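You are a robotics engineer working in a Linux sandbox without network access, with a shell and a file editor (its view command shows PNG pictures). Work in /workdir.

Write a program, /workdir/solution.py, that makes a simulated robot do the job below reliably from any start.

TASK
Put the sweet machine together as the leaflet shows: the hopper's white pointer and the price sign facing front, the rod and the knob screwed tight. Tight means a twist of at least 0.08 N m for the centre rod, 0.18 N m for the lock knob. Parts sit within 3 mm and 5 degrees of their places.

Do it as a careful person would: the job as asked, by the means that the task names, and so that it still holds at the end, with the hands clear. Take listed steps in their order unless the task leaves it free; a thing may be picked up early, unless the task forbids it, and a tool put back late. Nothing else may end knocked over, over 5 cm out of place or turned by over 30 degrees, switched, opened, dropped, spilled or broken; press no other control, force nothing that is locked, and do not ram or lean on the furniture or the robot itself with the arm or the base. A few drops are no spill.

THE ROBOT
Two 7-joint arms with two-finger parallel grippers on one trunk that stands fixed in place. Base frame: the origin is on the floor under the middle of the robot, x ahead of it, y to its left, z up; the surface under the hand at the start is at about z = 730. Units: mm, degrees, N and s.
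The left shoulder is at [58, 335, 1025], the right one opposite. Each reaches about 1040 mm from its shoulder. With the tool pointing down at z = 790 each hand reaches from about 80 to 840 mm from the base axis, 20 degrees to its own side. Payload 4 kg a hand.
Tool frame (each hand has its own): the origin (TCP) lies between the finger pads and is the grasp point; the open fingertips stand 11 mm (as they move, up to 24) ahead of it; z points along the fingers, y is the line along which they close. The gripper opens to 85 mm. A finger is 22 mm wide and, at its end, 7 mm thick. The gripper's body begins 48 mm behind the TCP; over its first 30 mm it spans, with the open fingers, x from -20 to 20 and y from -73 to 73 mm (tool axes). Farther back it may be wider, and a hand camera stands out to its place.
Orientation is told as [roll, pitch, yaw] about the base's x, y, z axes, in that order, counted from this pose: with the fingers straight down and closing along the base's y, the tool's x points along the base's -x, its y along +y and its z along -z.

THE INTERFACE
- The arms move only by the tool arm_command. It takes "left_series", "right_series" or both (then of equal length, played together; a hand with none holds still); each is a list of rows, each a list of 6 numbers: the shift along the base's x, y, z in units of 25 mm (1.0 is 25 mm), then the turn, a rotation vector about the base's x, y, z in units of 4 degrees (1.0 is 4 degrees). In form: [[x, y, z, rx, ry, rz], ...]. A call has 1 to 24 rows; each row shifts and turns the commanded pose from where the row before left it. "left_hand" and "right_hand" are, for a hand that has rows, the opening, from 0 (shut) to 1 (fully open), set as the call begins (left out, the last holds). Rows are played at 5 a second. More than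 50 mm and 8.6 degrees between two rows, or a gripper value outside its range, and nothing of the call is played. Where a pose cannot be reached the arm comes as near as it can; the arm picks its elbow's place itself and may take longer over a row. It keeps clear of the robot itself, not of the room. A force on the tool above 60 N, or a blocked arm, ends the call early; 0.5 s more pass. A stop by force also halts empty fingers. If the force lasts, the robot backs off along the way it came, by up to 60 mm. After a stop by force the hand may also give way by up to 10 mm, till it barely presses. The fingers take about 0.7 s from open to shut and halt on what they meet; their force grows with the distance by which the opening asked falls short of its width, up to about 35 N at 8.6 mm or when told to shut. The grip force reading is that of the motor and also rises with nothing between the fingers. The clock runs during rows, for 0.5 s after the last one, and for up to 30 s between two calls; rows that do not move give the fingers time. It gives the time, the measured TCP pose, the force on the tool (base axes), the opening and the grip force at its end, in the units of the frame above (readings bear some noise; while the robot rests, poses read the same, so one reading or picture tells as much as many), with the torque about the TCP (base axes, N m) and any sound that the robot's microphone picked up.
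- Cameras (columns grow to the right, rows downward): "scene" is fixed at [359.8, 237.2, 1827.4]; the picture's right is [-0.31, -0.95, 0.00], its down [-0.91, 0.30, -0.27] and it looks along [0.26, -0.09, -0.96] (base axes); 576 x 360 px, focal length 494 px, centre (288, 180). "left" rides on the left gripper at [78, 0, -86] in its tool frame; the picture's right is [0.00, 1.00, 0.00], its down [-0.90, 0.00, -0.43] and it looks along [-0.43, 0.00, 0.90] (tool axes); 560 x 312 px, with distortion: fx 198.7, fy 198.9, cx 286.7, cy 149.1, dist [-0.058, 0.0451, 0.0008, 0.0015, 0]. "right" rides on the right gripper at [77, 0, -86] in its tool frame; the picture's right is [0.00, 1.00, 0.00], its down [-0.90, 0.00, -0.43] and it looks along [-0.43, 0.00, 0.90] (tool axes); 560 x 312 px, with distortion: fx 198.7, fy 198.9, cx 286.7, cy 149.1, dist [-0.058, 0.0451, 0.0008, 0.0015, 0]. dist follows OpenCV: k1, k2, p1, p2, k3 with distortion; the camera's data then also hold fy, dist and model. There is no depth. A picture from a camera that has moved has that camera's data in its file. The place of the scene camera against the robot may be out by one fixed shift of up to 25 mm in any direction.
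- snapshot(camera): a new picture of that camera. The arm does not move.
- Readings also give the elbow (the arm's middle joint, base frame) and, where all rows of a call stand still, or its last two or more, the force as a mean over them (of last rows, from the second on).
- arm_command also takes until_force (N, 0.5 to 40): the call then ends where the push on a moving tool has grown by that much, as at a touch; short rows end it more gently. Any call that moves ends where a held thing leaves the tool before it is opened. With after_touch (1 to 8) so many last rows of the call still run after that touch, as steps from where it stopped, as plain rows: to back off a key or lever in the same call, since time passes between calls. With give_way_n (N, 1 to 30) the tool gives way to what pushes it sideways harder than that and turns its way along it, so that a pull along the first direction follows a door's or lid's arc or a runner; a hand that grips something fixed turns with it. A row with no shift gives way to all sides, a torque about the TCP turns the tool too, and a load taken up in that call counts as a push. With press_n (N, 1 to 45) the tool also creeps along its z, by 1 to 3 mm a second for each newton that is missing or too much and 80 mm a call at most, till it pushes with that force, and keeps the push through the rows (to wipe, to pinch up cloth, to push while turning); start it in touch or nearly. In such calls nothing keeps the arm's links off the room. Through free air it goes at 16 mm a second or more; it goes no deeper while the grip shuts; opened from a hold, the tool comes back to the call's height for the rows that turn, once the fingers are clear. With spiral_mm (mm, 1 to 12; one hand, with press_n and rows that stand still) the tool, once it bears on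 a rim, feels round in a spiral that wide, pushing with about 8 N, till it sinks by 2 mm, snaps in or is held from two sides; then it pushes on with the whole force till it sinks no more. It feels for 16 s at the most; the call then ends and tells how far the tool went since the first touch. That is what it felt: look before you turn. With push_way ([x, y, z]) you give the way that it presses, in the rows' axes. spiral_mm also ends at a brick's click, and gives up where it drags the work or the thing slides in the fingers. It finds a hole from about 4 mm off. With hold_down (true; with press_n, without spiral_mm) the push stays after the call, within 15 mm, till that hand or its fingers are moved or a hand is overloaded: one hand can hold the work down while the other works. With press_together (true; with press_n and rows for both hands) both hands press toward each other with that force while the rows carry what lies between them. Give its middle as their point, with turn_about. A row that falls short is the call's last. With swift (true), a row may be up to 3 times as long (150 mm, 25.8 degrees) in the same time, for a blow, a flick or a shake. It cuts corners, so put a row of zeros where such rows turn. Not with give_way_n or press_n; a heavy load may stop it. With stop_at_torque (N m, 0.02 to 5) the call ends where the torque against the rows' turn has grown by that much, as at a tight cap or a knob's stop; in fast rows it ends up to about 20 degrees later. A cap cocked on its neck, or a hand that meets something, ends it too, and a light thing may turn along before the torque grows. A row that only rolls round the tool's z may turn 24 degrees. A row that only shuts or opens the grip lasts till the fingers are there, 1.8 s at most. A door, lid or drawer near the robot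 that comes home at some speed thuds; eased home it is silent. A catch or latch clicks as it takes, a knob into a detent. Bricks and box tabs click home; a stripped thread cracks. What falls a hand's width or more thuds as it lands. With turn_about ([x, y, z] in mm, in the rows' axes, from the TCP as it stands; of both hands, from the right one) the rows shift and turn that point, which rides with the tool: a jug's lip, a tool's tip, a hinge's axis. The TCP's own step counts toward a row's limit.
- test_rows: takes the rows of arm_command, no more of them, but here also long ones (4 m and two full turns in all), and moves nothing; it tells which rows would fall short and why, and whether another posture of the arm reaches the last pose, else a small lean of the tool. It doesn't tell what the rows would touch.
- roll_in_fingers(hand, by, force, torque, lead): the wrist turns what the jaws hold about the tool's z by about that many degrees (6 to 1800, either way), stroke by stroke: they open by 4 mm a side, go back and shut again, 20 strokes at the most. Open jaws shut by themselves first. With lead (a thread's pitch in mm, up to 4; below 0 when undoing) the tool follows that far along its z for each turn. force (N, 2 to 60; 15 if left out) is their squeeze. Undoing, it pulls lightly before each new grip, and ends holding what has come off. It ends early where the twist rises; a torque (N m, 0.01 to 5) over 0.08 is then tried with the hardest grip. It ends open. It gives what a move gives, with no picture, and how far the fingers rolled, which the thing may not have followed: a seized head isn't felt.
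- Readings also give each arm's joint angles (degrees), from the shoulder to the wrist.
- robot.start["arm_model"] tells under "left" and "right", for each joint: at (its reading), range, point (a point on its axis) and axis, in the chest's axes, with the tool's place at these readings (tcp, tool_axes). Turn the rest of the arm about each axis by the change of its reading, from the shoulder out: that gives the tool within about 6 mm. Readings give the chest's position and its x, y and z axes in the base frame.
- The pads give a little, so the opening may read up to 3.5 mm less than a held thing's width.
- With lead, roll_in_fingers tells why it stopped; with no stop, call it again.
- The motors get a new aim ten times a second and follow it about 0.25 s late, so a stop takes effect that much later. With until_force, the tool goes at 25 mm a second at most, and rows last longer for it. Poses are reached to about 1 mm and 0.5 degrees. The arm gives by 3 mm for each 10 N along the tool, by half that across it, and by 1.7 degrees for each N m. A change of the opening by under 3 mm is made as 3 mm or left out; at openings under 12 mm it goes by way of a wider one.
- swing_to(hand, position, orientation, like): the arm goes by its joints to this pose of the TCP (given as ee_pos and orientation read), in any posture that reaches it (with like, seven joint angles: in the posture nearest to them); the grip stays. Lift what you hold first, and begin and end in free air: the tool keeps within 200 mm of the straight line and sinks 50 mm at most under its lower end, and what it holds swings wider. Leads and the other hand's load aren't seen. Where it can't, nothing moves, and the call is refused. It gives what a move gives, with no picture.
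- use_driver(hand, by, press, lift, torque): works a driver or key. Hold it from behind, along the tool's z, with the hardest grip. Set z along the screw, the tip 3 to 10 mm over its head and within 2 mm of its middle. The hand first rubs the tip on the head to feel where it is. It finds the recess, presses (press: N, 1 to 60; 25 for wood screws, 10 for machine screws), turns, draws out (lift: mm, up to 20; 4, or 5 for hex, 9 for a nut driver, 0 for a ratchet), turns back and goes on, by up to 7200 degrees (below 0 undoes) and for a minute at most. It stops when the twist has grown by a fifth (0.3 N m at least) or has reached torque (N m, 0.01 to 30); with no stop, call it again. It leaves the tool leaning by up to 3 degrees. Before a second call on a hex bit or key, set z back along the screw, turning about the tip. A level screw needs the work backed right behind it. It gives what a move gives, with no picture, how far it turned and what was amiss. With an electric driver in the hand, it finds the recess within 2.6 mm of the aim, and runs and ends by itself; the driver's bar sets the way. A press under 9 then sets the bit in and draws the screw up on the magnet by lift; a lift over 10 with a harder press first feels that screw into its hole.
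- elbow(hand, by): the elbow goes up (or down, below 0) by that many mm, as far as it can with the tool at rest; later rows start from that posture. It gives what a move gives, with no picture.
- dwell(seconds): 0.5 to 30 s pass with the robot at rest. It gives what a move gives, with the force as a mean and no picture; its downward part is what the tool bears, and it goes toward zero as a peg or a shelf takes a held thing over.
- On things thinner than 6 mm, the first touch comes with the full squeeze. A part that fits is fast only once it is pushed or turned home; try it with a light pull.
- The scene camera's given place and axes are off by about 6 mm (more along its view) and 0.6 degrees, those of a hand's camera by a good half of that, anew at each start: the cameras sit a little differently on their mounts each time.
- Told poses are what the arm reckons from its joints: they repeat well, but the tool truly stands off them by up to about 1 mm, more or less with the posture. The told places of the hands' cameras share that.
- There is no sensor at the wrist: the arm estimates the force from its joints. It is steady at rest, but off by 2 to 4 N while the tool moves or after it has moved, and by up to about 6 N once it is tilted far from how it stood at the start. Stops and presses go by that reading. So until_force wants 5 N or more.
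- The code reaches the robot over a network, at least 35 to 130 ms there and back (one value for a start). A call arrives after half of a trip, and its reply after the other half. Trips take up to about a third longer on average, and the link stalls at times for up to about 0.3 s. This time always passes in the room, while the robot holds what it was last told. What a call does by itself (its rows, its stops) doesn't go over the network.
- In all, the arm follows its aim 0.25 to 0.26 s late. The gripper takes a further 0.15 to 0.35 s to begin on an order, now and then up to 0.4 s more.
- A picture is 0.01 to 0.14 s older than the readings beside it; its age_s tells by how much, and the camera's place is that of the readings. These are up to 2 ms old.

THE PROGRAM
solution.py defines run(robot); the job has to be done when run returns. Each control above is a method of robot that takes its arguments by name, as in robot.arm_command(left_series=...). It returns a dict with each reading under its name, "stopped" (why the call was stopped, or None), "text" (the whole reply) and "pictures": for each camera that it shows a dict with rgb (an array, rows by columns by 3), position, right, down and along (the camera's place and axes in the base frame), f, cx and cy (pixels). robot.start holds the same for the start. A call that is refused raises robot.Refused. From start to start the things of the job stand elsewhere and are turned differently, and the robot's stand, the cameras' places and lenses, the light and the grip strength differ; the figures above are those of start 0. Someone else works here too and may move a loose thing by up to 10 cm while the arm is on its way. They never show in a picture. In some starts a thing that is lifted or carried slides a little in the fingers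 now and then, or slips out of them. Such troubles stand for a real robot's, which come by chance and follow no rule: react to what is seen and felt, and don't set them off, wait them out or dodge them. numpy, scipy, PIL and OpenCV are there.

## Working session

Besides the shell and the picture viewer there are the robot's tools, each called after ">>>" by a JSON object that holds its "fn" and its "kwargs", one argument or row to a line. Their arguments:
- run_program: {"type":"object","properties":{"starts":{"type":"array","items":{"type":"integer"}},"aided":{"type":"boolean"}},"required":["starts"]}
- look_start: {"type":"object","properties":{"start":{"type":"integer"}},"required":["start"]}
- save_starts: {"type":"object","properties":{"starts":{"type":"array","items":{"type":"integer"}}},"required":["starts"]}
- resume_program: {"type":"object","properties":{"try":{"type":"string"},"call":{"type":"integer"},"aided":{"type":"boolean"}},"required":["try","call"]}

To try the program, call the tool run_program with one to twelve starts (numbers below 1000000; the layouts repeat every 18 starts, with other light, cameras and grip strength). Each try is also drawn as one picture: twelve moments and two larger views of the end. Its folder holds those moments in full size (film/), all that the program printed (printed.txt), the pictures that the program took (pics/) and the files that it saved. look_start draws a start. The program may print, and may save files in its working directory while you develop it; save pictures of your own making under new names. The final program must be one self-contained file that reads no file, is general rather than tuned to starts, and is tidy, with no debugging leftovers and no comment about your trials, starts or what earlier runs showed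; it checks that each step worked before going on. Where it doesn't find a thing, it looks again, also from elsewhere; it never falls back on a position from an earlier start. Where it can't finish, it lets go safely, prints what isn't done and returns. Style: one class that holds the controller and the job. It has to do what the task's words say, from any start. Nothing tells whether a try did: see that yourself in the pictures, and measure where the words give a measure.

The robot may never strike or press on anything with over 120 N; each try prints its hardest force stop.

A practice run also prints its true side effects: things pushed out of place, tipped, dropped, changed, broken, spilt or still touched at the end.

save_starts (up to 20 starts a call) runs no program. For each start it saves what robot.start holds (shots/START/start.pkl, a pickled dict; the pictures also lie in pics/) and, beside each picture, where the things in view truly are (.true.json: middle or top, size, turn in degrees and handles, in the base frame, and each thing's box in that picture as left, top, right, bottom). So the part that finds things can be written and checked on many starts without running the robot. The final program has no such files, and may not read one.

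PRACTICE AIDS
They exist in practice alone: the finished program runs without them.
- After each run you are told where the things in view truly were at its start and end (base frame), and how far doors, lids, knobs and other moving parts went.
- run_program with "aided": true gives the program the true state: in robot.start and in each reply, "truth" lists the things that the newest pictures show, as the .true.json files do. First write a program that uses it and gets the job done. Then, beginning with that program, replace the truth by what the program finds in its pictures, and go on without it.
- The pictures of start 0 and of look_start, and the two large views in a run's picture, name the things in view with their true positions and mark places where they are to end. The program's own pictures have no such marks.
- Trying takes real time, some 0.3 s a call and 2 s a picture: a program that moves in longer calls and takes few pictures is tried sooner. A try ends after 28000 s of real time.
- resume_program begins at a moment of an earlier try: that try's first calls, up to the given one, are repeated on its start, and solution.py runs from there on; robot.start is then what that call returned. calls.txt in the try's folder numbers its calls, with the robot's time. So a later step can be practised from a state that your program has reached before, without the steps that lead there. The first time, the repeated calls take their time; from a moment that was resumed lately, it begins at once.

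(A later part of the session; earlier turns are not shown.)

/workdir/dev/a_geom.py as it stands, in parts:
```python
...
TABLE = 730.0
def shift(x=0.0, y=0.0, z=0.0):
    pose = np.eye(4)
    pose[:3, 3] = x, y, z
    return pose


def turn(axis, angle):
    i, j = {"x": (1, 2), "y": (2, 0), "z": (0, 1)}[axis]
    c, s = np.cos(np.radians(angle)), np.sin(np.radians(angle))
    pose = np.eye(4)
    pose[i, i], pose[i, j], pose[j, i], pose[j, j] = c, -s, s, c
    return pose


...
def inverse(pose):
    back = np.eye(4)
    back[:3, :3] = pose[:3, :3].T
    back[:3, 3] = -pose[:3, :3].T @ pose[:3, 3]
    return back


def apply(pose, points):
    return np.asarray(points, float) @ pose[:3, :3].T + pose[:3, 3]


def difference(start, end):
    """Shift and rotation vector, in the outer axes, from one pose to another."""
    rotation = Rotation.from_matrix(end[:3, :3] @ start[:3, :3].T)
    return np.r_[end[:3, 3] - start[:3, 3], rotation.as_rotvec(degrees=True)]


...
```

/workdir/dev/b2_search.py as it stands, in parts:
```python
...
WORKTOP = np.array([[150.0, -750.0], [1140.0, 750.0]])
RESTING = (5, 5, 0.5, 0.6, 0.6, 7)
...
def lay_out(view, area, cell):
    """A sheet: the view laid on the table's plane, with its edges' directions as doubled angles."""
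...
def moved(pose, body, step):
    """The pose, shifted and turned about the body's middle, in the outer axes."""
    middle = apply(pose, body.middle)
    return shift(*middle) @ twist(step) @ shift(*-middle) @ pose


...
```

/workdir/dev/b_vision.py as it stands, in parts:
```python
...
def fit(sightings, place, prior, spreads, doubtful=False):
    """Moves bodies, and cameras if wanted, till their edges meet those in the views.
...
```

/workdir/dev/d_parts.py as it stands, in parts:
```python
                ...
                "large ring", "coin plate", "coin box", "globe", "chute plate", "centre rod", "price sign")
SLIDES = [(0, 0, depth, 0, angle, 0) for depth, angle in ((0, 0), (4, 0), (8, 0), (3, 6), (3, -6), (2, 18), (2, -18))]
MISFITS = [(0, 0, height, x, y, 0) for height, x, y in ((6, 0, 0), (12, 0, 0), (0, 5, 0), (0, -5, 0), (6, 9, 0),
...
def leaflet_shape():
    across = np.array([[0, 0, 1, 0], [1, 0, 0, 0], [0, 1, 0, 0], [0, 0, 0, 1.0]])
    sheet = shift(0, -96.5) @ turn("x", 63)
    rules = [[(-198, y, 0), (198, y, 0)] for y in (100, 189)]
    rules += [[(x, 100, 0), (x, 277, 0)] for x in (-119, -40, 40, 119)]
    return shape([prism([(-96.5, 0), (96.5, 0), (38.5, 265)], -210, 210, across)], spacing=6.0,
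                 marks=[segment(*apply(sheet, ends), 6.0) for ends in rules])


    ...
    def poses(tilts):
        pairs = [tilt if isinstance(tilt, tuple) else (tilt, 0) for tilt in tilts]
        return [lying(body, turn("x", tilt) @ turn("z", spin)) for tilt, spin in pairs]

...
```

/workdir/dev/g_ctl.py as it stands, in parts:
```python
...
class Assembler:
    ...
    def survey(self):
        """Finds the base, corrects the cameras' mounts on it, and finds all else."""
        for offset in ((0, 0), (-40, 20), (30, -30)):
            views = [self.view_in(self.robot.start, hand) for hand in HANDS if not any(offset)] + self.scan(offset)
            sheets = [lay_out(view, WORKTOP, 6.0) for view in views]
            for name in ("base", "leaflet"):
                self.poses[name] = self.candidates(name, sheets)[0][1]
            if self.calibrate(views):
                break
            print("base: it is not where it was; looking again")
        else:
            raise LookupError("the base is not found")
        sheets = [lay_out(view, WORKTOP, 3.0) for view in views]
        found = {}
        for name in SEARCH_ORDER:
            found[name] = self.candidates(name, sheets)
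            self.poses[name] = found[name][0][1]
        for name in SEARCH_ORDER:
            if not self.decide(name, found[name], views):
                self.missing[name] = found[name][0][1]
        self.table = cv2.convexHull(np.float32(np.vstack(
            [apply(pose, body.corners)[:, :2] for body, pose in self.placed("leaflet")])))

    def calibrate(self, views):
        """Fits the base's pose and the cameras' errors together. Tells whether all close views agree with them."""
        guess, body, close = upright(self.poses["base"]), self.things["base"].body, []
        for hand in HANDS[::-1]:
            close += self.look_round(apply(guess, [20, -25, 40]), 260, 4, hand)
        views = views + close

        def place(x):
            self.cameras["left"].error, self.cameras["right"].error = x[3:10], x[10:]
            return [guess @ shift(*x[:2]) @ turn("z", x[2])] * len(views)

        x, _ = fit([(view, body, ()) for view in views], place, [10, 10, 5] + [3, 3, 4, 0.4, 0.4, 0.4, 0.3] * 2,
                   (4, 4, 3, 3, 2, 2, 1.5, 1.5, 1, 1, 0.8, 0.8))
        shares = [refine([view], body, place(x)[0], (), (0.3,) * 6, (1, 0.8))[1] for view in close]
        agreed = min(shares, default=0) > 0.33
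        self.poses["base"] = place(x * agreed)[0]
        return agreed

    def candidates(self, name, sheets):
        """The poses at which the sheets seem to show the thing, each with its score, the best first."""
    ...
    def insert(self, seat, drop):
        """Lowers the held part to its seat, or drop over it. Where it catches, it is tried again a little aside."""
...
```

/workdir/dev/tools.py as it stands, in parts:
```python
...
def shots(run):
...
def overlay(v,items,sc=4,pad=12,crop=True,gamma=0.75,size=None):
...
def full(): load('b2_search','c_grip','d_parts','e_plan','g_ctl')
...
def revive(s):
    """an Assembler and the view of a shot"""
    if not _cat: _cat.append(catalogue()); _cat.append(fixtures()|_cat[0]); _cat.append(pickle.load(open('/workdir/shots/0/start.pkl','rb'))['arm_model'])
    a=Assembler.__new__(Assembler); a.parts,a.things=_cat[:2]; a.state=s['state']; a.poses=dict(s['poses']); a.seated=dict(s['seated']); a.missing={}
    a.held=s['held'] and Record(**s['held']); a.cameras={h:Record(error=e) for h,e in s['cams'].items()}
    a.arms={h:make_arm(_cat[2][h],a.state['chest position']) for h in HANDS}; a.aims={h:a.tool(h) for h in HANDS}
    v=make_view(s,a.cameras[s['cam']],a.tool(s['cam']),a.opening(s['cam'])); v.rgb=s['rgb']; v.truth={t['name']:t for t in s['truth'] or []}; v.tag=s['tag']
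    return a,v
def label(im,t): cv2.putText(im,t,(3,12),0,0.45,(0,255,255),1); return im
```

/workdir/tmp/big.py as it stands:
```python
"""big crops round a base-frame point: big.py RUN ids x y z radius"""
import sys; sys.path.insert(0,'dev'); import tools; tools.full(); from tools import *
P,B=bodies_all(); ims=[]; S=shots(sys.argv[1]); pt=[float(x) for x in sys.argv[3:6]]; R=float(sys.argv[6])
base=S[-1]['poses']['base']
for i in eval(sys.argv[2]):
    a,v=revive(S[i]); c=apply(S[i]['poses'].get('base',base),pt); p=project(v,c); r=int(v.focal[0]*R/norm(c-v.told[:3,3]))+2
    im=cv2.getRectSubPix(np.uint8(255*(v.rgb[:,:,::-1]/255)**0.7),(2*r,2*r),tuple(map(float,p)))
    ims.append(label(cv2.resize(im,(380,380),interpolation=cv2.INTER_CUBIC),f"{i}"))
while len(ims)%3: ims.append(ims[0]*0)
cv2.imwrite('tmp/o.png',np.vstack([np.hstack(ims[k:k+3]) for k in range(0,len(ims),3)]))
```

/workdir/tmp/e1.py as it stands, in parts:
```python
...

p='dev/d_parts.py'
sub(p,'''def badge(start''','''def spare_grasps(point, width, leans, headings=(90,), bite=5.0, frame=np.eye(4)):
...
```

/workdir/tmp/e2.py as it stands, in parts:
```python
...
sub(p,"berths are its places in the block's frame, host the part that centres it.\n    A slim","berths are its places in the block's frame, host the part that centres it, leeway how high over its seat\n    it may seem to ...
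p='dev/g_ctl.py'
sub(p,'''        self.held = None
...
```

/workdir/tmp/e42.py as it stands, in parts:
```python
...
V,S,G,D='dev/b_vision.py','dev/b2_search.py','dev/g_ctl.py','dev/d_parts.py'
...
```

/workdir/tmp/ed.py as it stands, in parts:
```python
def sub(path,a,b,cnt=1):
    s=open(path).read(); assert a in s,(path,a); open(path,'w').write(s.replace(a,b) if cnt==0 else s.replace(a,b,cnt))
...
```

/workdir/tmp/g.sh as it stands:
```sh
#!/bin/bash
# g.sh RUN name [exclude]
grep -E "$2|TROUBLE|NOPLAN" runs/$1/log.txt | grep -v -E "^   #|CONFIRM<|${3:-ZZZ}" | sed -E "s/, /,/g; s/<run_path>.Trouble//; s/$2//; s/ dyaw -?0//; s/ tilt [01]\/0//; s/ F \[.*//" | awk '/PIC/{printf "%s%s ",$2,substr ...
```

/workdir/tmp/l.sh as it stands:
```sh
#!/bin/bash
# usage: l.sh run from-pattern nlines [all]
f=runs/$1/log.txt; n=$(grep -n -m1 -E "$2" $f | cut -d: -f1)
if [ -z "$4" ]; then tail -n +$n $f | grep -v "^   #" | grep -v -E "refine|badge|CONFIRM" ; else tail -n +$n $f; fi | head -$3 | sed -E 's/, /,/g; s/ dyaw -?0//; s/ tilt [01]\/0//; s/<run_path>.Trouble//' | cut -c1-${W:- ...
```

```bash
cd /workdir && export OMP_NUM_THREADS=1 && cat dev/b_vision.py && grep -n -A32 "^def shape" dev/a_geom.py && sed -n 60,82p dev/tools.py && cat > tmp/lf2.py <<'EOF'
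import sys,glob,os; sys.path.insert(0,'dev'); import tools; tools.full(); from tools import *
run=sys.argv[1]; S=shots(run); T={}
for s in S[:20]: T.update({t['name']:t for t in s['truth'] or []})
t=[T[n] for n in T if 'leaf' in n][0]; pose=shift(*t['centre'][:2],TABLE)@turn('z',t['yaw']); b=leaflet_shape(); ims=[]
for i in eval(sys.argv[2]):
    a,v=revive(S[i]); ims.append(label(overlay(v,[(b,pose,[])],sc=1,crop=False,gamma=1),str(i)))
while len(ims)%2: ims.append(ims[0]*0)
cv2.imwrite('tmp/o.png',np.vstack([np.hstack(ims[k:k+2]) for k in range(0,len(ims),2)]))
EOF
python tmp/lf2.py 027_start34 "(1,3,5,8,10,11)"
```

```text
# ---------------------------------------------------------------- seeing


def make_view(picture, camera, tool, opening):
    """A hand's picture with its told camera pose; camera holds the mount's correction."""
    axes = np.column_stack([picture["right"], picture["down"], picture["along"]])
    told = shift(*picture["position"])
    told[:3, :3] = Rotation.from_matrix(axes).as_matrix()
    smooth = cv2.GaussianBlur(np.float32(picture["rgb"]), (0, 0), 0.6)
    grain = np.median(norm(cv2.Sobel(np.sqrt(smooth + 4), cv2.CV_32F, 1, 0, scale=2)))
    green = np.maximum(smooth[..., 1] - smooth[..., ::2].max(-1), 0)
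    green = cv2.merge([cv2.morphologyEx(green, cv2.MORPH_CLOSE, np.ones((7, 7))) + 60] * 3)
    return Record(told=told, camera=camera, smooth=smooth, green=green, grain=grain,
                  focal=np.array([picture["f"], picture.get("fy", picture["f"])]),
                  centre=np.array([picture["cx"], picture["cy"]]) - 0.5,
                  lens=np.array(picture.get("dist", np.zeros(5)), float), tool=tool,
                  gripper=gripper_shape(round(opening)))


def eye_of(view):
    return view.told @ twist(view.camera.error)


def project(view, points):
    local = apply(inverse(eye_of(view)), points)
    depth = np.maximum(local[..., 2], 1e-3)
    x, y = np.clip(local[..., 0] / depth, -3, 3), np.clip(local[..., 1] / depth, -3, 3)
    k1, k2, p1, p2, k3 = view.lens
    r2 = x * x + y * y
    radial = 1 + r2 * (k1 + r2 * (k2 + r2 * k3))
    u = x * radial + 2 * p1 * x * y + p2 * (r2 + 2 * x * x)
    v = y * radial + p1 * (r2 + 2 * y * y) + 2 * p2 * x * y
    return np.stack([u, v], -1) * view.focal * (1 + view.camera.error[6] / 100) + view.centre


def in_frame(view, pixels, border=3):
    rows, columns = view.smooth.shape[:2]
    return ((pixels >= border) & (pixels < [columns - 1 - border, rows - 1 - border])).all(-1)


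def sample(image, pixels):
    pixels = np.asarray(pixels, np.float32)
    if pixels.ndim == 2:
        return sample(image, pixels[:, None])[:, 0]
    return cv2.remap(image, pixels, None, cv2.INTER_LINEAR, borderMode=cv2.BORDER_REPLICATE)


def in_sight(view, points, body, pose, blockers):
    """The numbers of those points on the body that the view shows."""
    keep = np.flatnonzero(in_frame(view, project(view, points)))
    covers = [(body, pose, -0.15), (view.gripper, view.tool, 1.5)] + [(other, where, 0.3) for other, where in blockers]
    for other, where, margin in covers:
        if len(keep):
            keep = keep[~hidden(other, where, points[keep], eye_of(view)[:3, 3], margin)]
    return keep


def visible_edges(view, body, pose, blockers=()):
    """The body's edge points and directions, in its own frame, that the view can show."""
    eye = apply(inverse(pose), eye_of(view)[:3, 3])
    points, tangents = joined([(body.points, body.tangents), contours_of(body, eye)])
    keep = np.flatnonzero(np.abs((unit(points - eye) * tangents).sum(1)) < 0.96)
    keep = keep[in_sight(view, apply(pose, points[keep]), body, pose, blockers)]
    return points[keep], tangents[keep]


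def badge_shown(views, part, pose, blockers):
    """Above 0 if the part's badge stands out from all beside it at this pose; below 0 if an upright part lacks it."""
    lines, lacking = apply(pose, part.badge.lines), -0.08 * (abs(pose[2, 2]) > 0.95)
    total, weight = 0.0, 0.3
    for view in views:
        sights = [in_sight(view, line, part.body, pose, blockers) for line in lines]
        shown = functools.reduce(np.intersect1d, sights[:3])
        if len(shown) < 4:
            continue
        sights[:3] = [shown] * 3
        pixels = [project(view, line[sight]) for line, sight in zip(lines, sights) if len(sight) >= 4]
        along, across = unit(pixels[0][-1] - pixels[0][0]), (pixels[2] - pixels[1]).mean(0)
        ridges = []
        for nudge in (-0.2, -0.1, 0, 0.1, 0.2):
            light = np.array([sample(view.smooth, line + nudge * across)[:, 0].mean() + 5 for line in pixels])
            ridges.append((part.badge.sign * np.log(light[0] / light[1:])).min())
        trust = np.clip((abs(across @ (along[::-1] * [1, -1])) - 2) / 4, 0, 1) * len(shown) / lines.shape[1]
        total, weight = total + trust * np.clip(max(ridges) - 0.08, lacking, 0.2), weight + trust
    return total / weight


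def likeliest_twin(shown):
    """The first of the twins, unless another clearly shows the badge, or the only other one is left to have it."""
    best = np.argmax(shown)
    lacking = len(shown) == 2 and shown[0] < -0.025 < shown[1]
    return best if lacking or shown[best] > max(shown[0], 0) + 0.055 else 0


def edge_profiles(view, body, pose, points, tangents, reach):
    """Where the body's edge points fall in the view, their normals there and the contrast along these.

    The green sign is looked for by its colour alone, since its print has edges too.
    """
    pixels = project(view, apply(pose, points))
    along = project(view, apply(pose, points + tangents * 0.5)) - pixels
    length, along = np.minimum(norm(along), 1.0), unit(along)
    normals = along[:, ::-1] * [1, -1]
    steps = np.arange(-reach - 0.5, reach + 0.51, 0.5)
    lines = pixels[:, None] + steps[:, None] * normals[:, None]
    image = view.green if body.tint == "green" else view.smooth
    colours = sum(sample(image, lines + side * along[:, None]) for side in (-1, 0, 1)) / 3
    contrast = norm(colours[:, 2:] - colours[:, :-2]) * 8 / np.sqrt(colours.mean((1, 2)) + 4)[:, None]
    return pixels, normals, steps[1:-1], contrast / (view.grain + 0.5), length


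def nearest_edges(steps, contrast, spread):
    """For each profile the offset to its likeliest edge, and how far that can be trusted."""
    left, middle, right = contrast[:, :-2], contrast[:, 1:-1], contrast[:, 2:]
    peak = (middle > left) & (middle >= right)
    offsets = steps[1:-1] + 0.25 * (right - left) / np.where(peak, 2 * middle - left - right, np.inf)
    strength = np.clip((middle - 0.9) / 3, 0, 1) * (middle / (contrast.max(1, keepdims=True) + 1e-6)) ** 0.7
    chance = peak * strength * np.exp(-0.5 * (offsets / spread) ** 2)
    total = chance.sum(1)
    return (chance * offsets).sum(1) / (total + 1e-9), np.minimum(total, 1.0)


def edges_met(view, body, pose, blockers):
    """How much of the body's edges the view shows at this pose, and how much it could."""
    points, tangents = visible_edges(view, body, pose, blockers)
    if not len(points):
        return 0.0, 0.0
    _, _, steps, contrast, length = edge_profiles(view, body, pose, points, tangents, 2)
    return nearest_edges(steps, contrast, 0.8)[1] @ length, length.sum()


def fit(sightings, place, prior, spreads, doubtful=False):
    """Moves bodies, and cameras if wanted, till their edges meet those in the views.

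    sightings lists (view, body, blockers). place(x) gives a pose for each of them and may set camera errors;
    prior is how far each x is expected to lie from 0. Gives x and the share of the edges met, which with
    doubtful is marked down where few edges are in sight.
    """
    prior = np.asarray(prior, float)
    x, shown = np.zeros(len(prior)), None
    for number, spread in enumerate(spreads):
        poses = place(x)
        if number % 3 == 0:
            shown = [visible_edges(view, body, pose, blockers)
                     for (view, body, blockers), pose in zip(sightings, poses)]
        used = [i for i, (points, _) in enumerate(shown) if len(points)]
        if not used:
            return x, 0.0
        found = []
        for i in used:
            pixels, normals, steps, contrast, length = edge_profiles(
                *sightings[i][:2], poses[i], *shown[i], np.ceil(2.5 * spread))
            offsets, trust = nearest_edges(steps, contrast, spread)
            found.append((pixels, normals, offsets, trust, length, trust * length * 40 / (trust @ length + 40)))
        pixels, normals, offsets, trust, length, weights = (np.concatenate(column) for column in zip(*found))
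        slopes = []
        for nudge in np.eye(len(x)) * 0.02:
            moved = place(x + nudge)
            there = np.vstack([project(sightings[i][0], apply(moved[i], shown[i][0])) for i in used])
            slopes.append(((there - pixels) * normals).sum(1) / 0.02)
        weighted = np.array(slopes) * weights
        normal = weighted @ np.transpose(slopes) + np.diag(prior ** -2)
        x = x + np.linalg.solve(normal, weighted @ offsets - x / prior ** 2) * (1.4 if spread > 1 else 1.1)
    place(x)
    few = 0.04 * len(sightings[0][1].points)
    return x, float(trust @ length / (length.sum() + few * doubtful))
203:def shape(solids, tint="grey", marks=(), spacing=2.0, seen=None, belly=None, clarity=1.0):
204-    """A body. marks are further edges that show on it, seen the solids that can hide something from a camera.
205-
206-    belly is the centre and the radii of an ellipsoid that gives the body's contour; clarity tells how well
207-    its edges stand out.
208-    """
209-    corners = np.vstack([solid.corners for solid in solids])
210-    points, tangents = joined([edges_of(solids, spacing), *marks])
211-    low, high = corners.min(0), corners.max(0)
212-    return Record(solids=solids, seen=seen or solids, tint=tint, points=points, tangents=tangents, belly=belly,
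213-                  clarity=clarity, corners=corners, low=low, high=high, middle=(low + high) / 2)
214-
215-
216-def clearance(body, pose, other, where, enough=20.0):
217-    """The gap between two bodies, up to enough."""
218-    gap = enough
219-    for a, b, between in ((body, other, inverse(where) @ pose), (other, body, inverse(pose) @ where)):
220-        points = apply(between, a.points)
221-        points = points[((points > b.low - gap) & (points < b.high + gap)).all(1)]
222-        if len(points):
223-            gap = min(gap, distance(b.solids, points).min())
224-    return gap
225-
226-
227-def hidden(body, pose, points, eye, margin=-0.15):
228-    """Which of the points the body hides from the eye."""
229-    back = inverse(pose)
230-    points, eye = apply(back, points), apply(back, eye)
231-    ways = unit(eye - points) + 1e-9
232-    pad = max(margin, 0.0)
233-    a, b = (body.low - pad - points) / ways, (body.high + pad - points) / ways
234-    enter = np.maximum(np.minimum(a, b).max(1), 0.5)
235-    leave = np.minimum(np.maximum(a, b).min(1), norm(eye - points))
def tpose(truth,n,B):
    t=truth[TN.get(n,n)]; b=B[n]; tilt=t['tilt']
    if n=='chute plate' and tilt==90: tilt=-90
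    if n=='chute plate' and tilt==38: tilt=40.3
    return shift(*t['centre'])@turn('z',t['yaw'])@turn('x',tilt)@shift(*-{'base':np.array([30.7,-25.4,75])}.get(n,b.middle))
def start_truth(run):
    import json
    s=int(run.split('start')[1])%18; T={}
    for c in ['scene','left','right']:
        for t in json.load(open(f'/workdir/shots/{s}/pics/000_{c}.true.json'))['things']: T[t['name']]=t
    return T
np.set_printoptions(suppress=True,precision=2,linewidth=170); cv2.setNumThreads(1)
def full(): load('b2_search','c_grip','d_parts','e_plan','g_ctl')
_cat=[]
def revive(s):
    """an Assembler and the view of a shot"""
    if not _cat: _cat.append(catalogue()); _cat.append(fixtures()|_cat[0]); _cat.append(pickle.load(open('/workdir/shots/0/start.pkl','rb'))['arm_model'])
    a=Assembler.__new__(Assembler); a.parts,a.things=_cat[:2]; a.state=s['state']; a.poses=dict(s['poses']); a.seated=dict(s['seated']); a.missing={}
    a.held=s['held'] and Record(**s['held']); a.cameras={h:Record(error=e) for h,e in s['cams'].items()}
    a.arms={h:make_arm(_cat[2][h],a.state['chest position']) for h in HANDS}; a.aims={h:a.tool(h) for h in HANDS}
    v=make_view(s,a.cameras[s['cam']],a.tool(s['cam']),a.opening(s['cam'])); v.rgb=s['rgb']; v.truth={t['name']:t for t in s['truth'] or []}; v.tag=s['tag']
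    return a,v
def label(im,t): cv2.putText(im,t,(3,12),0,0.45,(0,255,255),1); return im
```

View /workdir/tmp/o.png

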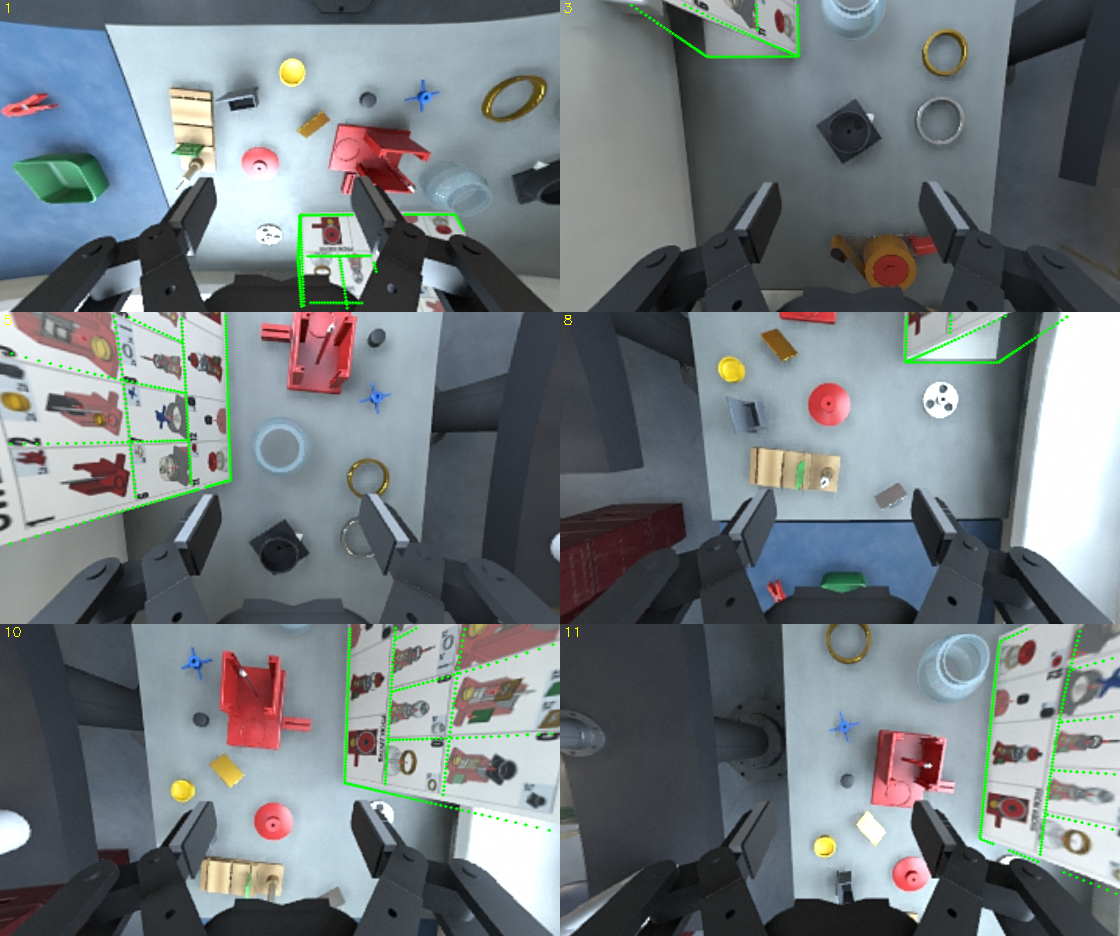

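```bash
cd /workdir && export OMP_NUM_THREADS=1 && cat > tmp/lf3.py <<'EOF'
import sys,glob,os,time; sys.path.insert(0,'dev'); import tools; tools.full(); from tools import *
for d in sorted(x for g in sys.argv[1:] for x in glob.glob('runs/'+g)):
    run=os.path.basename(d); S=shots(run); T={}
    ids=[i for i,s in enumerate(S[:14]) if s['tag'].startswith(('survey','scan<survey'))]
    k=next((i for i,s in enumerate(S) if s['tag'].startswith('take')),None)
    if k is None or 'cams' not in S[k] or 'leaflet' not in S[k]['poses']: continue
    for s in S[:k]: T.update({t['name']:t for t in s['truth'] or []})
    a=revive(S[k])[0]; V=[revive(S[i])[1] for i in ids]
    for v,i in zip(V,ids): v.camera=a.cameras[S[i]['cam']]
    t=[T[n] for n in T if 'leaf' in n][0]; true=shift(*t['centre'][:2],TABLE)@turn('z',t['yaw']); b=a.things['leaflet'].body; out=[]
    t0=time.time()
    for x in (-158,-79,0,79,158):
        g=a.poses['leaflet']@shift(x)
        step,share=fit([(v,b,()) for v in V],lambda s:[moved(g,b,s)]*len(V),RESTING,(5,4,3,2,1.5,1,1))
        e=difference(np.eye(4),inverse(true)@moved(g,b,step)); out.append((round(share,2),np.int32(np.round(e[[0,1,5]])).tolist()))
    print(run,*sorted(out,reverse=True)[:3],round(time.time()-t0,1),flush=True)
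EOF
python tmp/lf3.py "02[2-7]*"
```

```text
023_start20 (0.64, [-1, 2, 0]) (0.49, [80, 3, -1]) (0.43, [-81, 4, 0]) 0.8
023_start21 (0.7, [0, 4, 0]) (0.45, [-79, 5, 0]) (0.4, [82, 5, 1]) 0.6
023_start23 (0.64, [1, 3, 0]) (0.43, [-84, 3, 1]) (0.42, [80, 4, 0]) 0.7
023_start24 (0.66, [-1, 2, 0]) (0.46, [-84, 3, 0]) (0.43, [78, 3, 0]) 0.7
023_start25 (0.63, [0, 1, 0]) (0.47, [83, 2, 0]) (0.45, [-81, 2, 1]) 0.8
024_start22 (0.65, [1, 2, 0]) (0.46, [82, 2, -1]) (0.46, [-78, 3, -1]) 0.9
024_start23 (0.65, [1, 3, 0]) (0.43, [-84, 3, 1]) (0.42, [79, 4, 0]) 0.8
024_start26 (0.65, [1, 2, 0]) (0.45, [-79, 3, -1]) (0.44, [80, 4, 1]) 0.8
024_start27 (0.69, [-1, 2, 0]) (0.48, [80, 3, 1]) (0.48, [-80, 1, 0]) 0.7
024_start28 (0.68, [0, 2, 0]) (0.45, [-75, 2, -1]) (0.43, [79, 3, 1]) 0.7
024_start38 (0.64, [0, 3, -1]) (0.49, [84, 2, -1]) (0.42, [-79, 5, 0]) 0.9
025_start26 (0.65, [1, 2, 0]) (0.45, [-79, 3, -1]) (0.44, [79, 4, 1]) 0.8
025_start28 (0.67, [0, 2, 0]) (0.45, [-75, 2, -1]) (0.44, [79, 3, 1]) 0.8
025_start29 (0.66, [0, 0, 0]) (0.49, [-81, 0, 0]) (0.44, [79, 1, 0]) 0.9
025_start30 (0.62, [0, 1, 0]) (0.5, [-76, 3, -1]) (0.47, [82, 2, 0]) 0.9
025_start31 (0.68, [1, 2, -1]) (0.48, [82, 3, 0]) (0.47, [-81, 4, 0]) 0.8
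025_start32 (0.63, [0, 1, 0]) (0.46, [-80, 1, 0]) (0.45, [83, 2, 0]) 0.8
026_start31 (0.69, [1, 3, -1]) (0.48, [81, 3, 0]) (0.46, [-82, 4, 0]) 0.8
027_start33 (0.64, [-1, 3, 0]) (0.45, [83, 3, 0]) (0.44, [-79, 3, 0]) 0.7
027_start34 (0.69, [1, 3, 0]) (0.51, [85, 4, -1]) (0.45, [-79, 5, 0]) 0.7
027_start35 (0.66, [1, 0, 0]) (0.47, [84, 0, -1]) (0.46, [-79, 2, 0]) 0.9
027_start36 (0.71, [1, 3, 0]) (0.5, [75, 4, 1]) (0.47, [-82, 3, 0]) 0.7
027_start37 (0.67, [-1, 3, 0]) (0.5, [-78, 4, 0]) (0.45, [82, 4, 0]) 0.9
027_start39 (0.68, [0, 4, 0]) (0.45, [-82, 4, 0]) (0.4, [78, 5, 1]) 0.6
```

```bash
cd /workdir && export OMP_NUM_THREADS=1 && cat tmp/ed.py && python - <<'EOF'
import sys; sys.path.insert(0,'tmp'); from ed import *
sub('dev/g_ctl.py','''            for name in ("base", "leaflet"):
                self.poses[name] = self.candidates(name, sheets)[0][1]
            if self.calibrate(views):''','''            self.poses["base"] = self.candidates("base", sheets)[0][1]
            self.poses["leaflet"] = self.leaflet_in(views, [pose for _, pose in self.candidates("leaflet", sheets)[:3]])
            if self.calibrate(views):''')
sub('dev/g_ctl.py','''        sheets = [lay_out(view, WORKTOP, 3.0) for view in views]
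        found = {}''','''        self.poses["leaflet"] = self.leaflet_in(views, [self.poses["leaflet"]])
        sheets = [lay_out(view, WORKTOP, 3.0) for view in views]
        found = {}''')
sub('dev/g_ctl.py','''    def calibrate(self, views):''','''    def leaflet_in(self, views, guesses):
        """The leaflet's pose that fits the views best; a guess may be out by whole columns of its print."""
        def fitted(guess):
            step, share = fit([(view, body, ()) for view in views],
                              lambda step: [moved(guess, body, step)] * len(views), RESTING, (5, 4, 3, 2, 1.5, 1, 1))
            return share, moved(guess, body, step)

        body = self.things["leaflet"].body
        fits = [fitted(guess @ shift(COLUMN * count)) for guess in guesses for count in range(-2, 3)]
        return max(fits, key=lambda pair: pair[0])[1]

    def calibrate(self, views):''')
sub('dev/d_parts.py','''for x in (-119, -40, 40, 119)]''','''for x in COLUMN * np.arange(-1.5, 2)]''')
sub('dev/d_parts.py','''SLIDES = [''','''COLUMN = 79.3  # of the leaflet's print
SLIDES = [''')
EOF
W=230 tmp/g.sh 027_start39 "price sign" | head -60
```

```text
def sub(path,a,b,cnt=1):
    s=open(path).read(); assert a in s,(path,a); open(path,'w').write(s.replace(a,b) if cnt==0 else s.replace(a,b,cnt))
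def between(path,a,b,new):
    s=open(path).read(); i=s.index(a); j=s.index(b,i+1) if b else len(s); open(path,'w').write(s[:i]+new+s[j:])
  CAND  [(0.61,[677,-358,767],0),(0.58,[677,-358,767],0),(0.58,[677,-357,767],0),(0.13,[677,-336,767],0)]
23r 24r 25r   CAND  [(1.03,[677,-357,767],0),(0.45,[676,-371,767],0),(0.42,[678,-345,767],0),(0.17,[676,-384,767],0)]
DECIDE  True err [-0.6,-0.1,-0.3] dyaw -1
PLAN  right  w 3 call 202
48r   CONFIRM  err [0.0,-0.4,-0.3] dyaw -2
49r   CONFIRM  err [-0.4,-0.2,-0.2] dyaw -1
50r 51r   MEASURE  0.56 step [0.2,-0.0,0.1,0.3,-0.4,0.7] err [-0.1,-0.6,-0.7] dyaw -1 | seen off [-1.2,-0.2,26.9,-0.1,-0.4,-1.0] TRUE off [0.3,-0.5,27.0] yaw 0 tilt 0
  LOWER  left 11.9 tried [-0.5,0.0,11.9,0.1,0.3,-0.1]
  LOWER  left 12.1 tried [0.4,0.6,12.1,-0.2,0.1,-0.0]
52r   MEASURE  0.20 step [-0.0,0.2,0.1,0.6,-0.0,0.5] err [-0.3,-0.4,10.8] dyaw -1 | seen off [0.8,-0.4,14.0,-0.8,0.3,-0.7] TRUE off [1.3,-0.4,3.0] yaw 1 tilt 0
53r   MEASURE  0.29 step [-0.1,0.3,0.1,0.5,-0.0,0.5] err [-0.4,-0.5,11.1] dyaw -1 | seen off [1.0,-0.4,14.2,-0.8,0.2,-0.6] TRUE off [1.3,-0.4,3.0] yaw 1 tilt 0
  LOWER  left 11.4 tried [-0.8,0.1,11.4,-0.1,-0.1,-0.1]
  LOWER  left 11.4 tried [0.6,-0.1,11.4,0.3,-0.1,-0.1]
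  LOWER  left 11.6 tried [1.0,-0.2,11.6,0.0,-0.1,0.0]
  LOWER  left 11.6 tried [-0.9,-1.1,11.6,-0.1,0.1,-0.2]
  LOWER  left 11.5 tried [-1.1,1.7,11.5,0.1,0.2,0.0]
54r 55r   MEASURE  0.49 step [-0.1,-0.0,0.1,0.8,-0.0,-0.1] err [-0.1,-0.7,11.5] dyaw -2 tilt 1/1 | seen off [-1.3,1.8,28.1,-0.7,0.3,0.1] TRUE off [-0.8,1.4,16.0] yaw 2 tilt 1
  LOWER  left 12.0 tried [-1.5,0.2,12.0,-0.1,-0.3,-0.1]
  LOWER  left 11.9 tried [0.8,1.1,11.9,0.2,0.4,0.0]
  LOWER  left 12.1 tried [1.0,-0.4,12.1,0.2,0.2,0.0]
  LOWER  left 13.5 tried [1.2,-0.5,13.5,-0.1,-0.3,2.0]
  LOWER  left 11.9 tried [-0.5,-0.1,11.9,0.1,0.0,-1.7]
56r   MEASURE  0.16 step [0.1,0.4,0.2,-0.2,-0.1,0.5] err [0.2,-0.5,11.3] dyaw -2 | seen off [-0.4,0.1,14.7,0.4,-0.0,-2.2] TRUE off [0.3,-0.5,3.0] yaw 0 tilt 0
57r   MEASURE  0.16 step [0.2,0.1,0.2,-0.1,-0.1,0.2] err [-0.1,-0.5,11.3] dyaw -1 | seen off [-0.4,-0.2,14.8,0.2,-0.1,-1.9] TRUE off [0.3,-0.5,3.0] yaw 0 tilt 0
TROUBLE : it does not lie in the fingers as it should
58r 59r   MEASURE  0.54 step [-0.1,0.2,0.1,0.0,-0.0,0.1] err [-0.2,-0.8,10.7] dyaw -2 tilt 0/1 | seen off [-0.2,-0.3,27.0,0.1,-0.0,-0.0] TRUE off [0.3,-0.5,16.0] yaw 2 tilt 1
  LOWER  left 23.5 tried [-0.5,3.3,23.5,0.8,0.1,-0.1]
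  LOWER  left 11.6 tried [-0.3,0.6,11.6,0.1,-0.2,-0.0]
60r   MEASURE  0.18 step [0.1,0.3,0.1,-0.3,-0.0,0.3] err [1.0,-0.5,11.2] dyaw -2 tilt 1/1 | seen off [-0.6,1.0,14.6,0.4,-0.3,-0.2] TRUE off [0.3,-0.5,3.0] yaw 2 tilt 1
61r   MEASURE  0.13 step [-0.1,0.2,-0.0,-0.2,-0.0,0.3] err [0.9,-0.5,11.3] dyaw -2 tilt 0/1 | seen off [-0.6,0.8,14.7,0.3,-0.3,-0.2] TRUE off [0.3,-0.5,3.0] yaw 2 tilt 1
TROUBLE : it does not lie in the fingers as it should
62r   LOWER  left 3.2 tried [228.2,18.1,2.3,-0.3,0.2,-0.1]
63r 64r 65r   CAND  [(0.31,[679,-356,767],0),(0.25,[679,-356,767],0),(0.17,[676,-380,767],0),(0.16,[678,-366,767],0)]
66r 67r 68r   CAND  [(0.46,[679,-356,767],0),(0.37,[679,-356,767],1),(0.25,[680,-345,767],0),(0.24,[678,-372,767],0)]
DECIDE  True err [0.3,0.4,-0.3] tilt 0/2
PLAN  right  w 3 call 395
69r   CONFIRM  err [0.3,1.2,-0.3] dyaw -2 tilt 0/2
70r   CONFIRM  err [-0.0,0.6,-0.2] dyaw -1 tilt 1/2
71r 72r 73l   MEASURE  0.70 step [2.1,-0.1,12.7,0.5,-0.1,1.3] err [0.7,0.4,2.3] dyaw -2 | seen off [-0.6,0.6,15.4,0.1,0.2,-1.2] TRUE off [-0.7,-0.6,13.0] yaw 1 tilt 0
TROUBLE : it slipped from the fingers
74r 75r 76r   CAND  [(0.29,[676,-127,772],2),(0.29,[676,-127,772],2),(0.15,[675,-126,784],0),(0.14,[677,-128,768],3)]
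77r 78r 79r   CAND  [(0.36,[673,-127,768],4),(0.36,[673,-127,768],4),(0.21,[674,-126,784],0),(0.17,[673,-126,768],5)]
DECIDE  False 
80l 81l 82l 83l 84l 85r 86r 87r 88r 89r   CAND  [(0.45,[675,-128,770],2),(0.45,[675,-128,770],2),(0.44,[675,-128,772],3),(0.44,[675,-128,772],3)]
90r 91r 92r   CAND  [(0.24,[672,-126,768],6),(0.24,[672,-126,768],6),(0.23,[673,-126,769],6),(0.23,[673,-126,769],6)]
DECIDE  False 
93l 94l 95l 96l 97l 98r 99r 100r 101r 102r   CAND  [(0.49,[675,-127,769],2),(0.49,[675,-127,769],2),(0.49,[675,-127,767],3),(0.49,[675,-127,767],3)]
DECIDE  True err [0.6,-0.2,0.3] dyaw 1 tilt 2/2
PLAN  right  w 3 call 529
103r   CONFIRM  err [0.5,1.1,0.3] dyaw -1 tilt 2/2
104r   CONFIRM  err [0.2,0.9,0.3] dyaw -1 tilt 2/2
TROUBLE : it slipped from the fingers
105r 106r 107r   CAND  [(0.26,[672,-128,795],2),(0.16,[670,-125,768],2),(0.16,[670,-125,768],2),(0.15,[670,-127,773],2)]
108r 109r 110r   CAND  [(0.21,[673,-124,795],2),(0.18,[668,-126,768],0),(0.18,[668,-126,768],0),(0.18,[668,-126,770],0)]
DECIDE  False 
111l 112l 113l 114l 115l 116r 117r 118r 119r 120r   CAND  [(0.16,[670,-127,795],1),(0.13,[670,-128,767],2),(0.13,[670,-128,767],2),(0.13,[669,-128,770],2)]
121r 122r 123r   CAND  [(0.2,[673,-124,795],2),(0.18,[668,-126,768],0),(0.18,[668,-126,768],0),(0.17,[668,-125,769],0)]
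124r 125r 126r   CAND  [(0.07,[738,-788,731],90),(0.07,[739,-789,731],90),(0.07,[741,-788,731],90),(0.06,[730,-702,731],90)]
DECIDE  False 
127l 128l 129l 130l 131l 132r 133r 134r 135r 136r   CAND  [(0.19,[730,-714,731],90),(0.18,[672,-127,795],2),(0.18,[730,-717,731],90),(0.17,[670,-126,768],2)]
```

```bash
cd /workdir && export OMP_NUM_THREADS=1 && python - <<'EOF'
import sys; sys.path.insert(0,'dev'); import tools; tools.full(); from tools import *
S=shots('027_start39')
for i in (50,51,52,71,73,74,77,90,103,104,105,108,121,130):
    T={t['name']:t for t in S[i]['truth']}; t=T.get('price sign',{}); b=T.get('sweet machine base',{})
    print(i,t.get('centre'),t.get('yaw'),t.get('tilt'),'base',b.get('centre'),b.get('yaw'),'believed',apply(S[i]['poses']['base'],[30.7,-25.4,75]))
EOF
python tmp/big.py 027_start39 "(51,52,55,74,77,90,105,108,110)" 87 -50 45 65; W=260 tmp/l.sh 027_start39 "PIC 104" 14 all | grep -v -E "refine|badge"
```

```text
50 [656.0, -144.0, 826.0] -94.0 0 base [703.0, -71.0, 805.0] -94.0 believed [702.   -72.41 804.73]
51 [674.0, -126.0, 796.0] -94.0 0 base [703.0, -71.0, 805.0] -94.0 believed [702.   -72.41 804.73]
52 [674.0, -128.0, 772.0] -93.0 0 base [703.0, -72.0, 805.0] -94.0 believed [702.14 -72.83 804.4 ]
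71 [656.0, -143.0, 811.0] -94.0 0 base [703.0, -72.0, 805.0] -94.0 believed [702.08 -73.18 804.63]
73 [674.0, -126.0, 782.0] -93.0 0 base [703.0, -72.0, 805.0] -94.0 believed [702.08 -73.18 804.63]
74 [675.0, -127.0, 769.0] -94.0 2 base [703.0, -72.0, 805.0] -94.0 believed [702.13 -71.28 804.95]
77 [675.0, -127.0, 769.0] -94.0 2 base [703.0, -72.0, 805.0] -94.0 believed [702.13 -71.28 804.95]
90 [675.0, -127.0, 769.0] -94.0 2 base [703.0, -72.0, 805.0] -94.0 believed [702.13 -71.28 804.95]
103 [675.0, -127.0, 769.0] -94.0 2 base [703.0, -72.0, 805.0] -94.0 believed [702.13 -71.28 804.95]
104 [675.0, -127.0, 769.0] -94.0 2 base [703.0, -72.0, 805.0] -94.0 believed [702.13 -71.28 804.95]
105 [672.0, -126.0, 769.0] -94.0 6 base [703.0, -72.0, 805.0] -94.0 believed [702.13 -71.28 804.95]
108 [672.0, -126.0, 769.0] -94.0 6 base [703.0, -72.0, 805.0] -94.0 believed [702.13 -71.28 804.95]
121 [672.0, -126.0, 769.0] -94.0 6 base [703.0, -72.0, 805.0] -94.0 believed [702.13 -71.28 804.95]
130 [672.0, -126.0, 769.0] -94.0 6 base [703.0, -72.0, 805.0] -94.0 believed [702.13 -71.28 804.95]
  PIC 104 right take<<module> price sign
  CONFIRM<  price sign err [0.5,1.1,0.3] dyaw -1 tilt 2/2
  CONFIRM price sign err [0.2,0.9,0.3] dyaw -1 tilt 2/2
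   #537 t=879.1 r arm_c n=1 {'until_force': 12} -> [677.3,-126.2,831.4] F[-0.6,1.2,-0.6] M[-0.39,0.07,0.12] o=22.8 q=[14,59,-9,49,7,73,63]  
   #539 t=883.4 r arm_c n=13 {'until_force': 8} -> [677.3,-126.6,806.6] F[-0.3,-0.8,-0.2] M[0.02,0.06,0.1] o=22.8 q=[14,61,-9,50,7,70,63]  
   #541 t=885.2 r arm_c n=1 {'until_force': 12} -> [677.3,-126.6,806.7] F[-0.3,-0.7,0.0] M[0.02,0.05,0.1] o=22.8 q=[14,61,-9,50,7,70,63]  
   #543 t=887.1 r arm_c n=1 {'until_force': 12} -> [675.9,-125.9,807.3] F[0.0,-1.9,-0.7] M[0.21,0.08,0.07] o=22.8 q=[14,61,-9,50,7,70,63]  
   #545 t=889.5 r arm_c n=1 {'right_hand': 0.0} -> [675.9,-125.9,807.1] F[0.1,-1.7,-0.8] M[0.14,0.06,0.19] o=3.2 q=[14,61,-9,50,7,70,63]  
```

View /workdir/tmp/o.png

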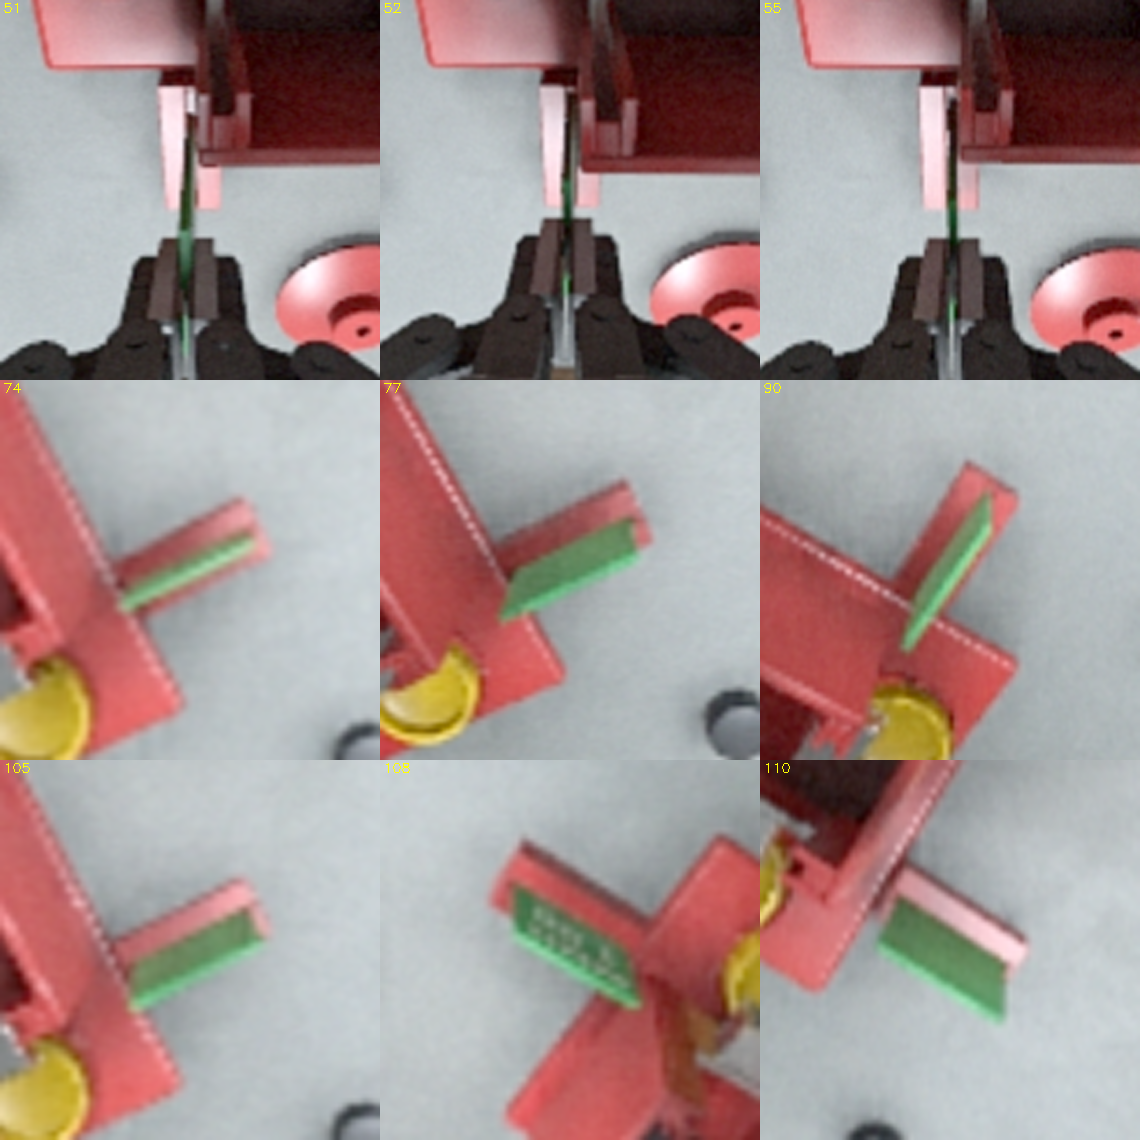

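```bash
cd /workdir && export OMP_NUM_THREADS=1 && for p in "PIC 51 " "PIC 73 " "#545 "; do W=250 tmp/l.sh 027_start39 "$p" 16 all | grep -E "^   #" | head -5 | sed -E 's/ q=\[[^]]*\]//'; echo; done; for r in runs/02[3-7]*; do echo $r $(grep -B400 "left the tool" $r/log.txt | awk '/^PLAN/{p=$2 $3} /left the tool/{printf "%s@%s ",p,$2}'); done
```

```text
   #227 t=409.9 r arm_c n=3 {'until_force': 12} -> [674.1,-125.8,823.2] F[-1.4,-0.8,0.0] M[0.15,-0.03,0.12] o=2.7  
   #229 t=411.7 r arm_c n=1 {'until_force': 12} -> [674.0,-125.7,823.5] F[-1.1,-0.7,-0.8] M[-0.05,-0.03,0.09] o=2.7  
   #231 t=415.3 r arm_c n=20 {'until_force': 6} -> [675.2,-125.7,819.3] F[-0.9,0.0,-0.5] M[-0.14,-0.05,0.2] o=3.2 stopped in row 10 (right hand): the force on the tool changed by as mu 
   #233 t=417.2 r arm_c n=1  -> [674.0,-125.4,822.6] F[-0.4,-1.6,-2.4] M[0.06,0.11,-0.07] o=2.7  
   #234 t=417.9 r arm_c n=1 {'until_force': 12} -> [674.4,-125.2,822.8] F[-1.3,0.5,-1.0] M[0.33,0.01,0.03] o=2.7  

   #424 t=681.8 l arm_c n=16  -> [485.6,247.8,1012.0] F[1.6,0.2,-2.4] M[-0.02,0.24,0.04] o=85.2  
   #425 t=685.4 l arm_c n=15  -> [420.7,519.0,1059.6] F[3.3,0.5,-1.8] M[0.12,0.53,-0.1] o=85.2  
   #426 t=687.7 r arm_c n=3 {'until_force': 12} -> [674.1,-133.8,848.8] F[0.7,1.4,-0.5] M[-0.19,0.09,0.14] o=2.7  
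   #428 t=690.0 r arm_c n=3 {'until_force': 12} -> [673.4,-133.4,836.7] F[0.6,1.2,-0.2] M[-0.18,0.12,0.15] o=2.0  
   #430 t=691.7 r arm_c n=1 {'until_force': 12} -> [673.5,-133.4,837.0] F[0.6,1.3,-0.1] M[-0.19,0.07,0.14] o=0.0 stopped in row 1 (right hand): the held thing left the tool; the comma 

   #545 t=889.5 r arm_c n=1 {'right_hand': 0.0} -> [675.9,-125.9,807.1] F[0.1,-1.7,-0.8] M[0.14,0.06,0.19] o=3.2  
   #546 t=891.7 r arm_c n=7 {'until_force': 25} -> [676.3,-125.7,833.2] F[0.4,-0.5,-1.7] M[-0.04,0.09,0.07] o=2.7  
   #547 t=892.8 r arm_c n=3  -> [676.0,-126.0,832.9] F[0.3,-0.3,-1.7] M[-0.06,0.13,0.04] o=0.0 stopped in row 3 (right hand): the held thing left the tool; the comma 
   #550 t=896.1 r arm_c n=1 {'right_hand': 0.16} -> [676.0,-126.0,832.9] F[0.3,-0.4,-1.6] M[-0.06,0.12,0.05] o=13.9  
   #551 t=899.1 r arm_c n=12 {'until_force': 15} -> [678.5,-126.0,893.3] F[0.2,-1.6,0.5] M[0.15,0.24,0.09] o=13.9  

runs/023_start20
runs/023_start21
runs/023_start22
runs/023_start23 pricesign@t=981.6
runs/023_start24
runs/023_start25
runs/024_start22 chuteplate@t=418.3 globeleft@t=2137.1
runs/024_start23 pricesign@t=513.6
runs/024_start26
runs/024_start27 globeleft@t=1615.7
runs/024_start28
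runs/024_start38
runs/025_start26
runs/025_start28
runs/025_start29 dosingwheel@t=720.1 globeright@t=1218.8 domedlid@t=1465.9 domedlid@t=1519.3
runs/025_start30 domedlid@t=1526.9
runs/025_start31
runs/025_start32 pricesign@t=552.0 smallring@t=1789.4
runs/026_start31
runs/027_start33
runs/027_start34
runs/027_start35
runs/027_start36
runs/027_start37
runs/027_start39 pricesign@t=691.7 pricesign@t=892.8
```

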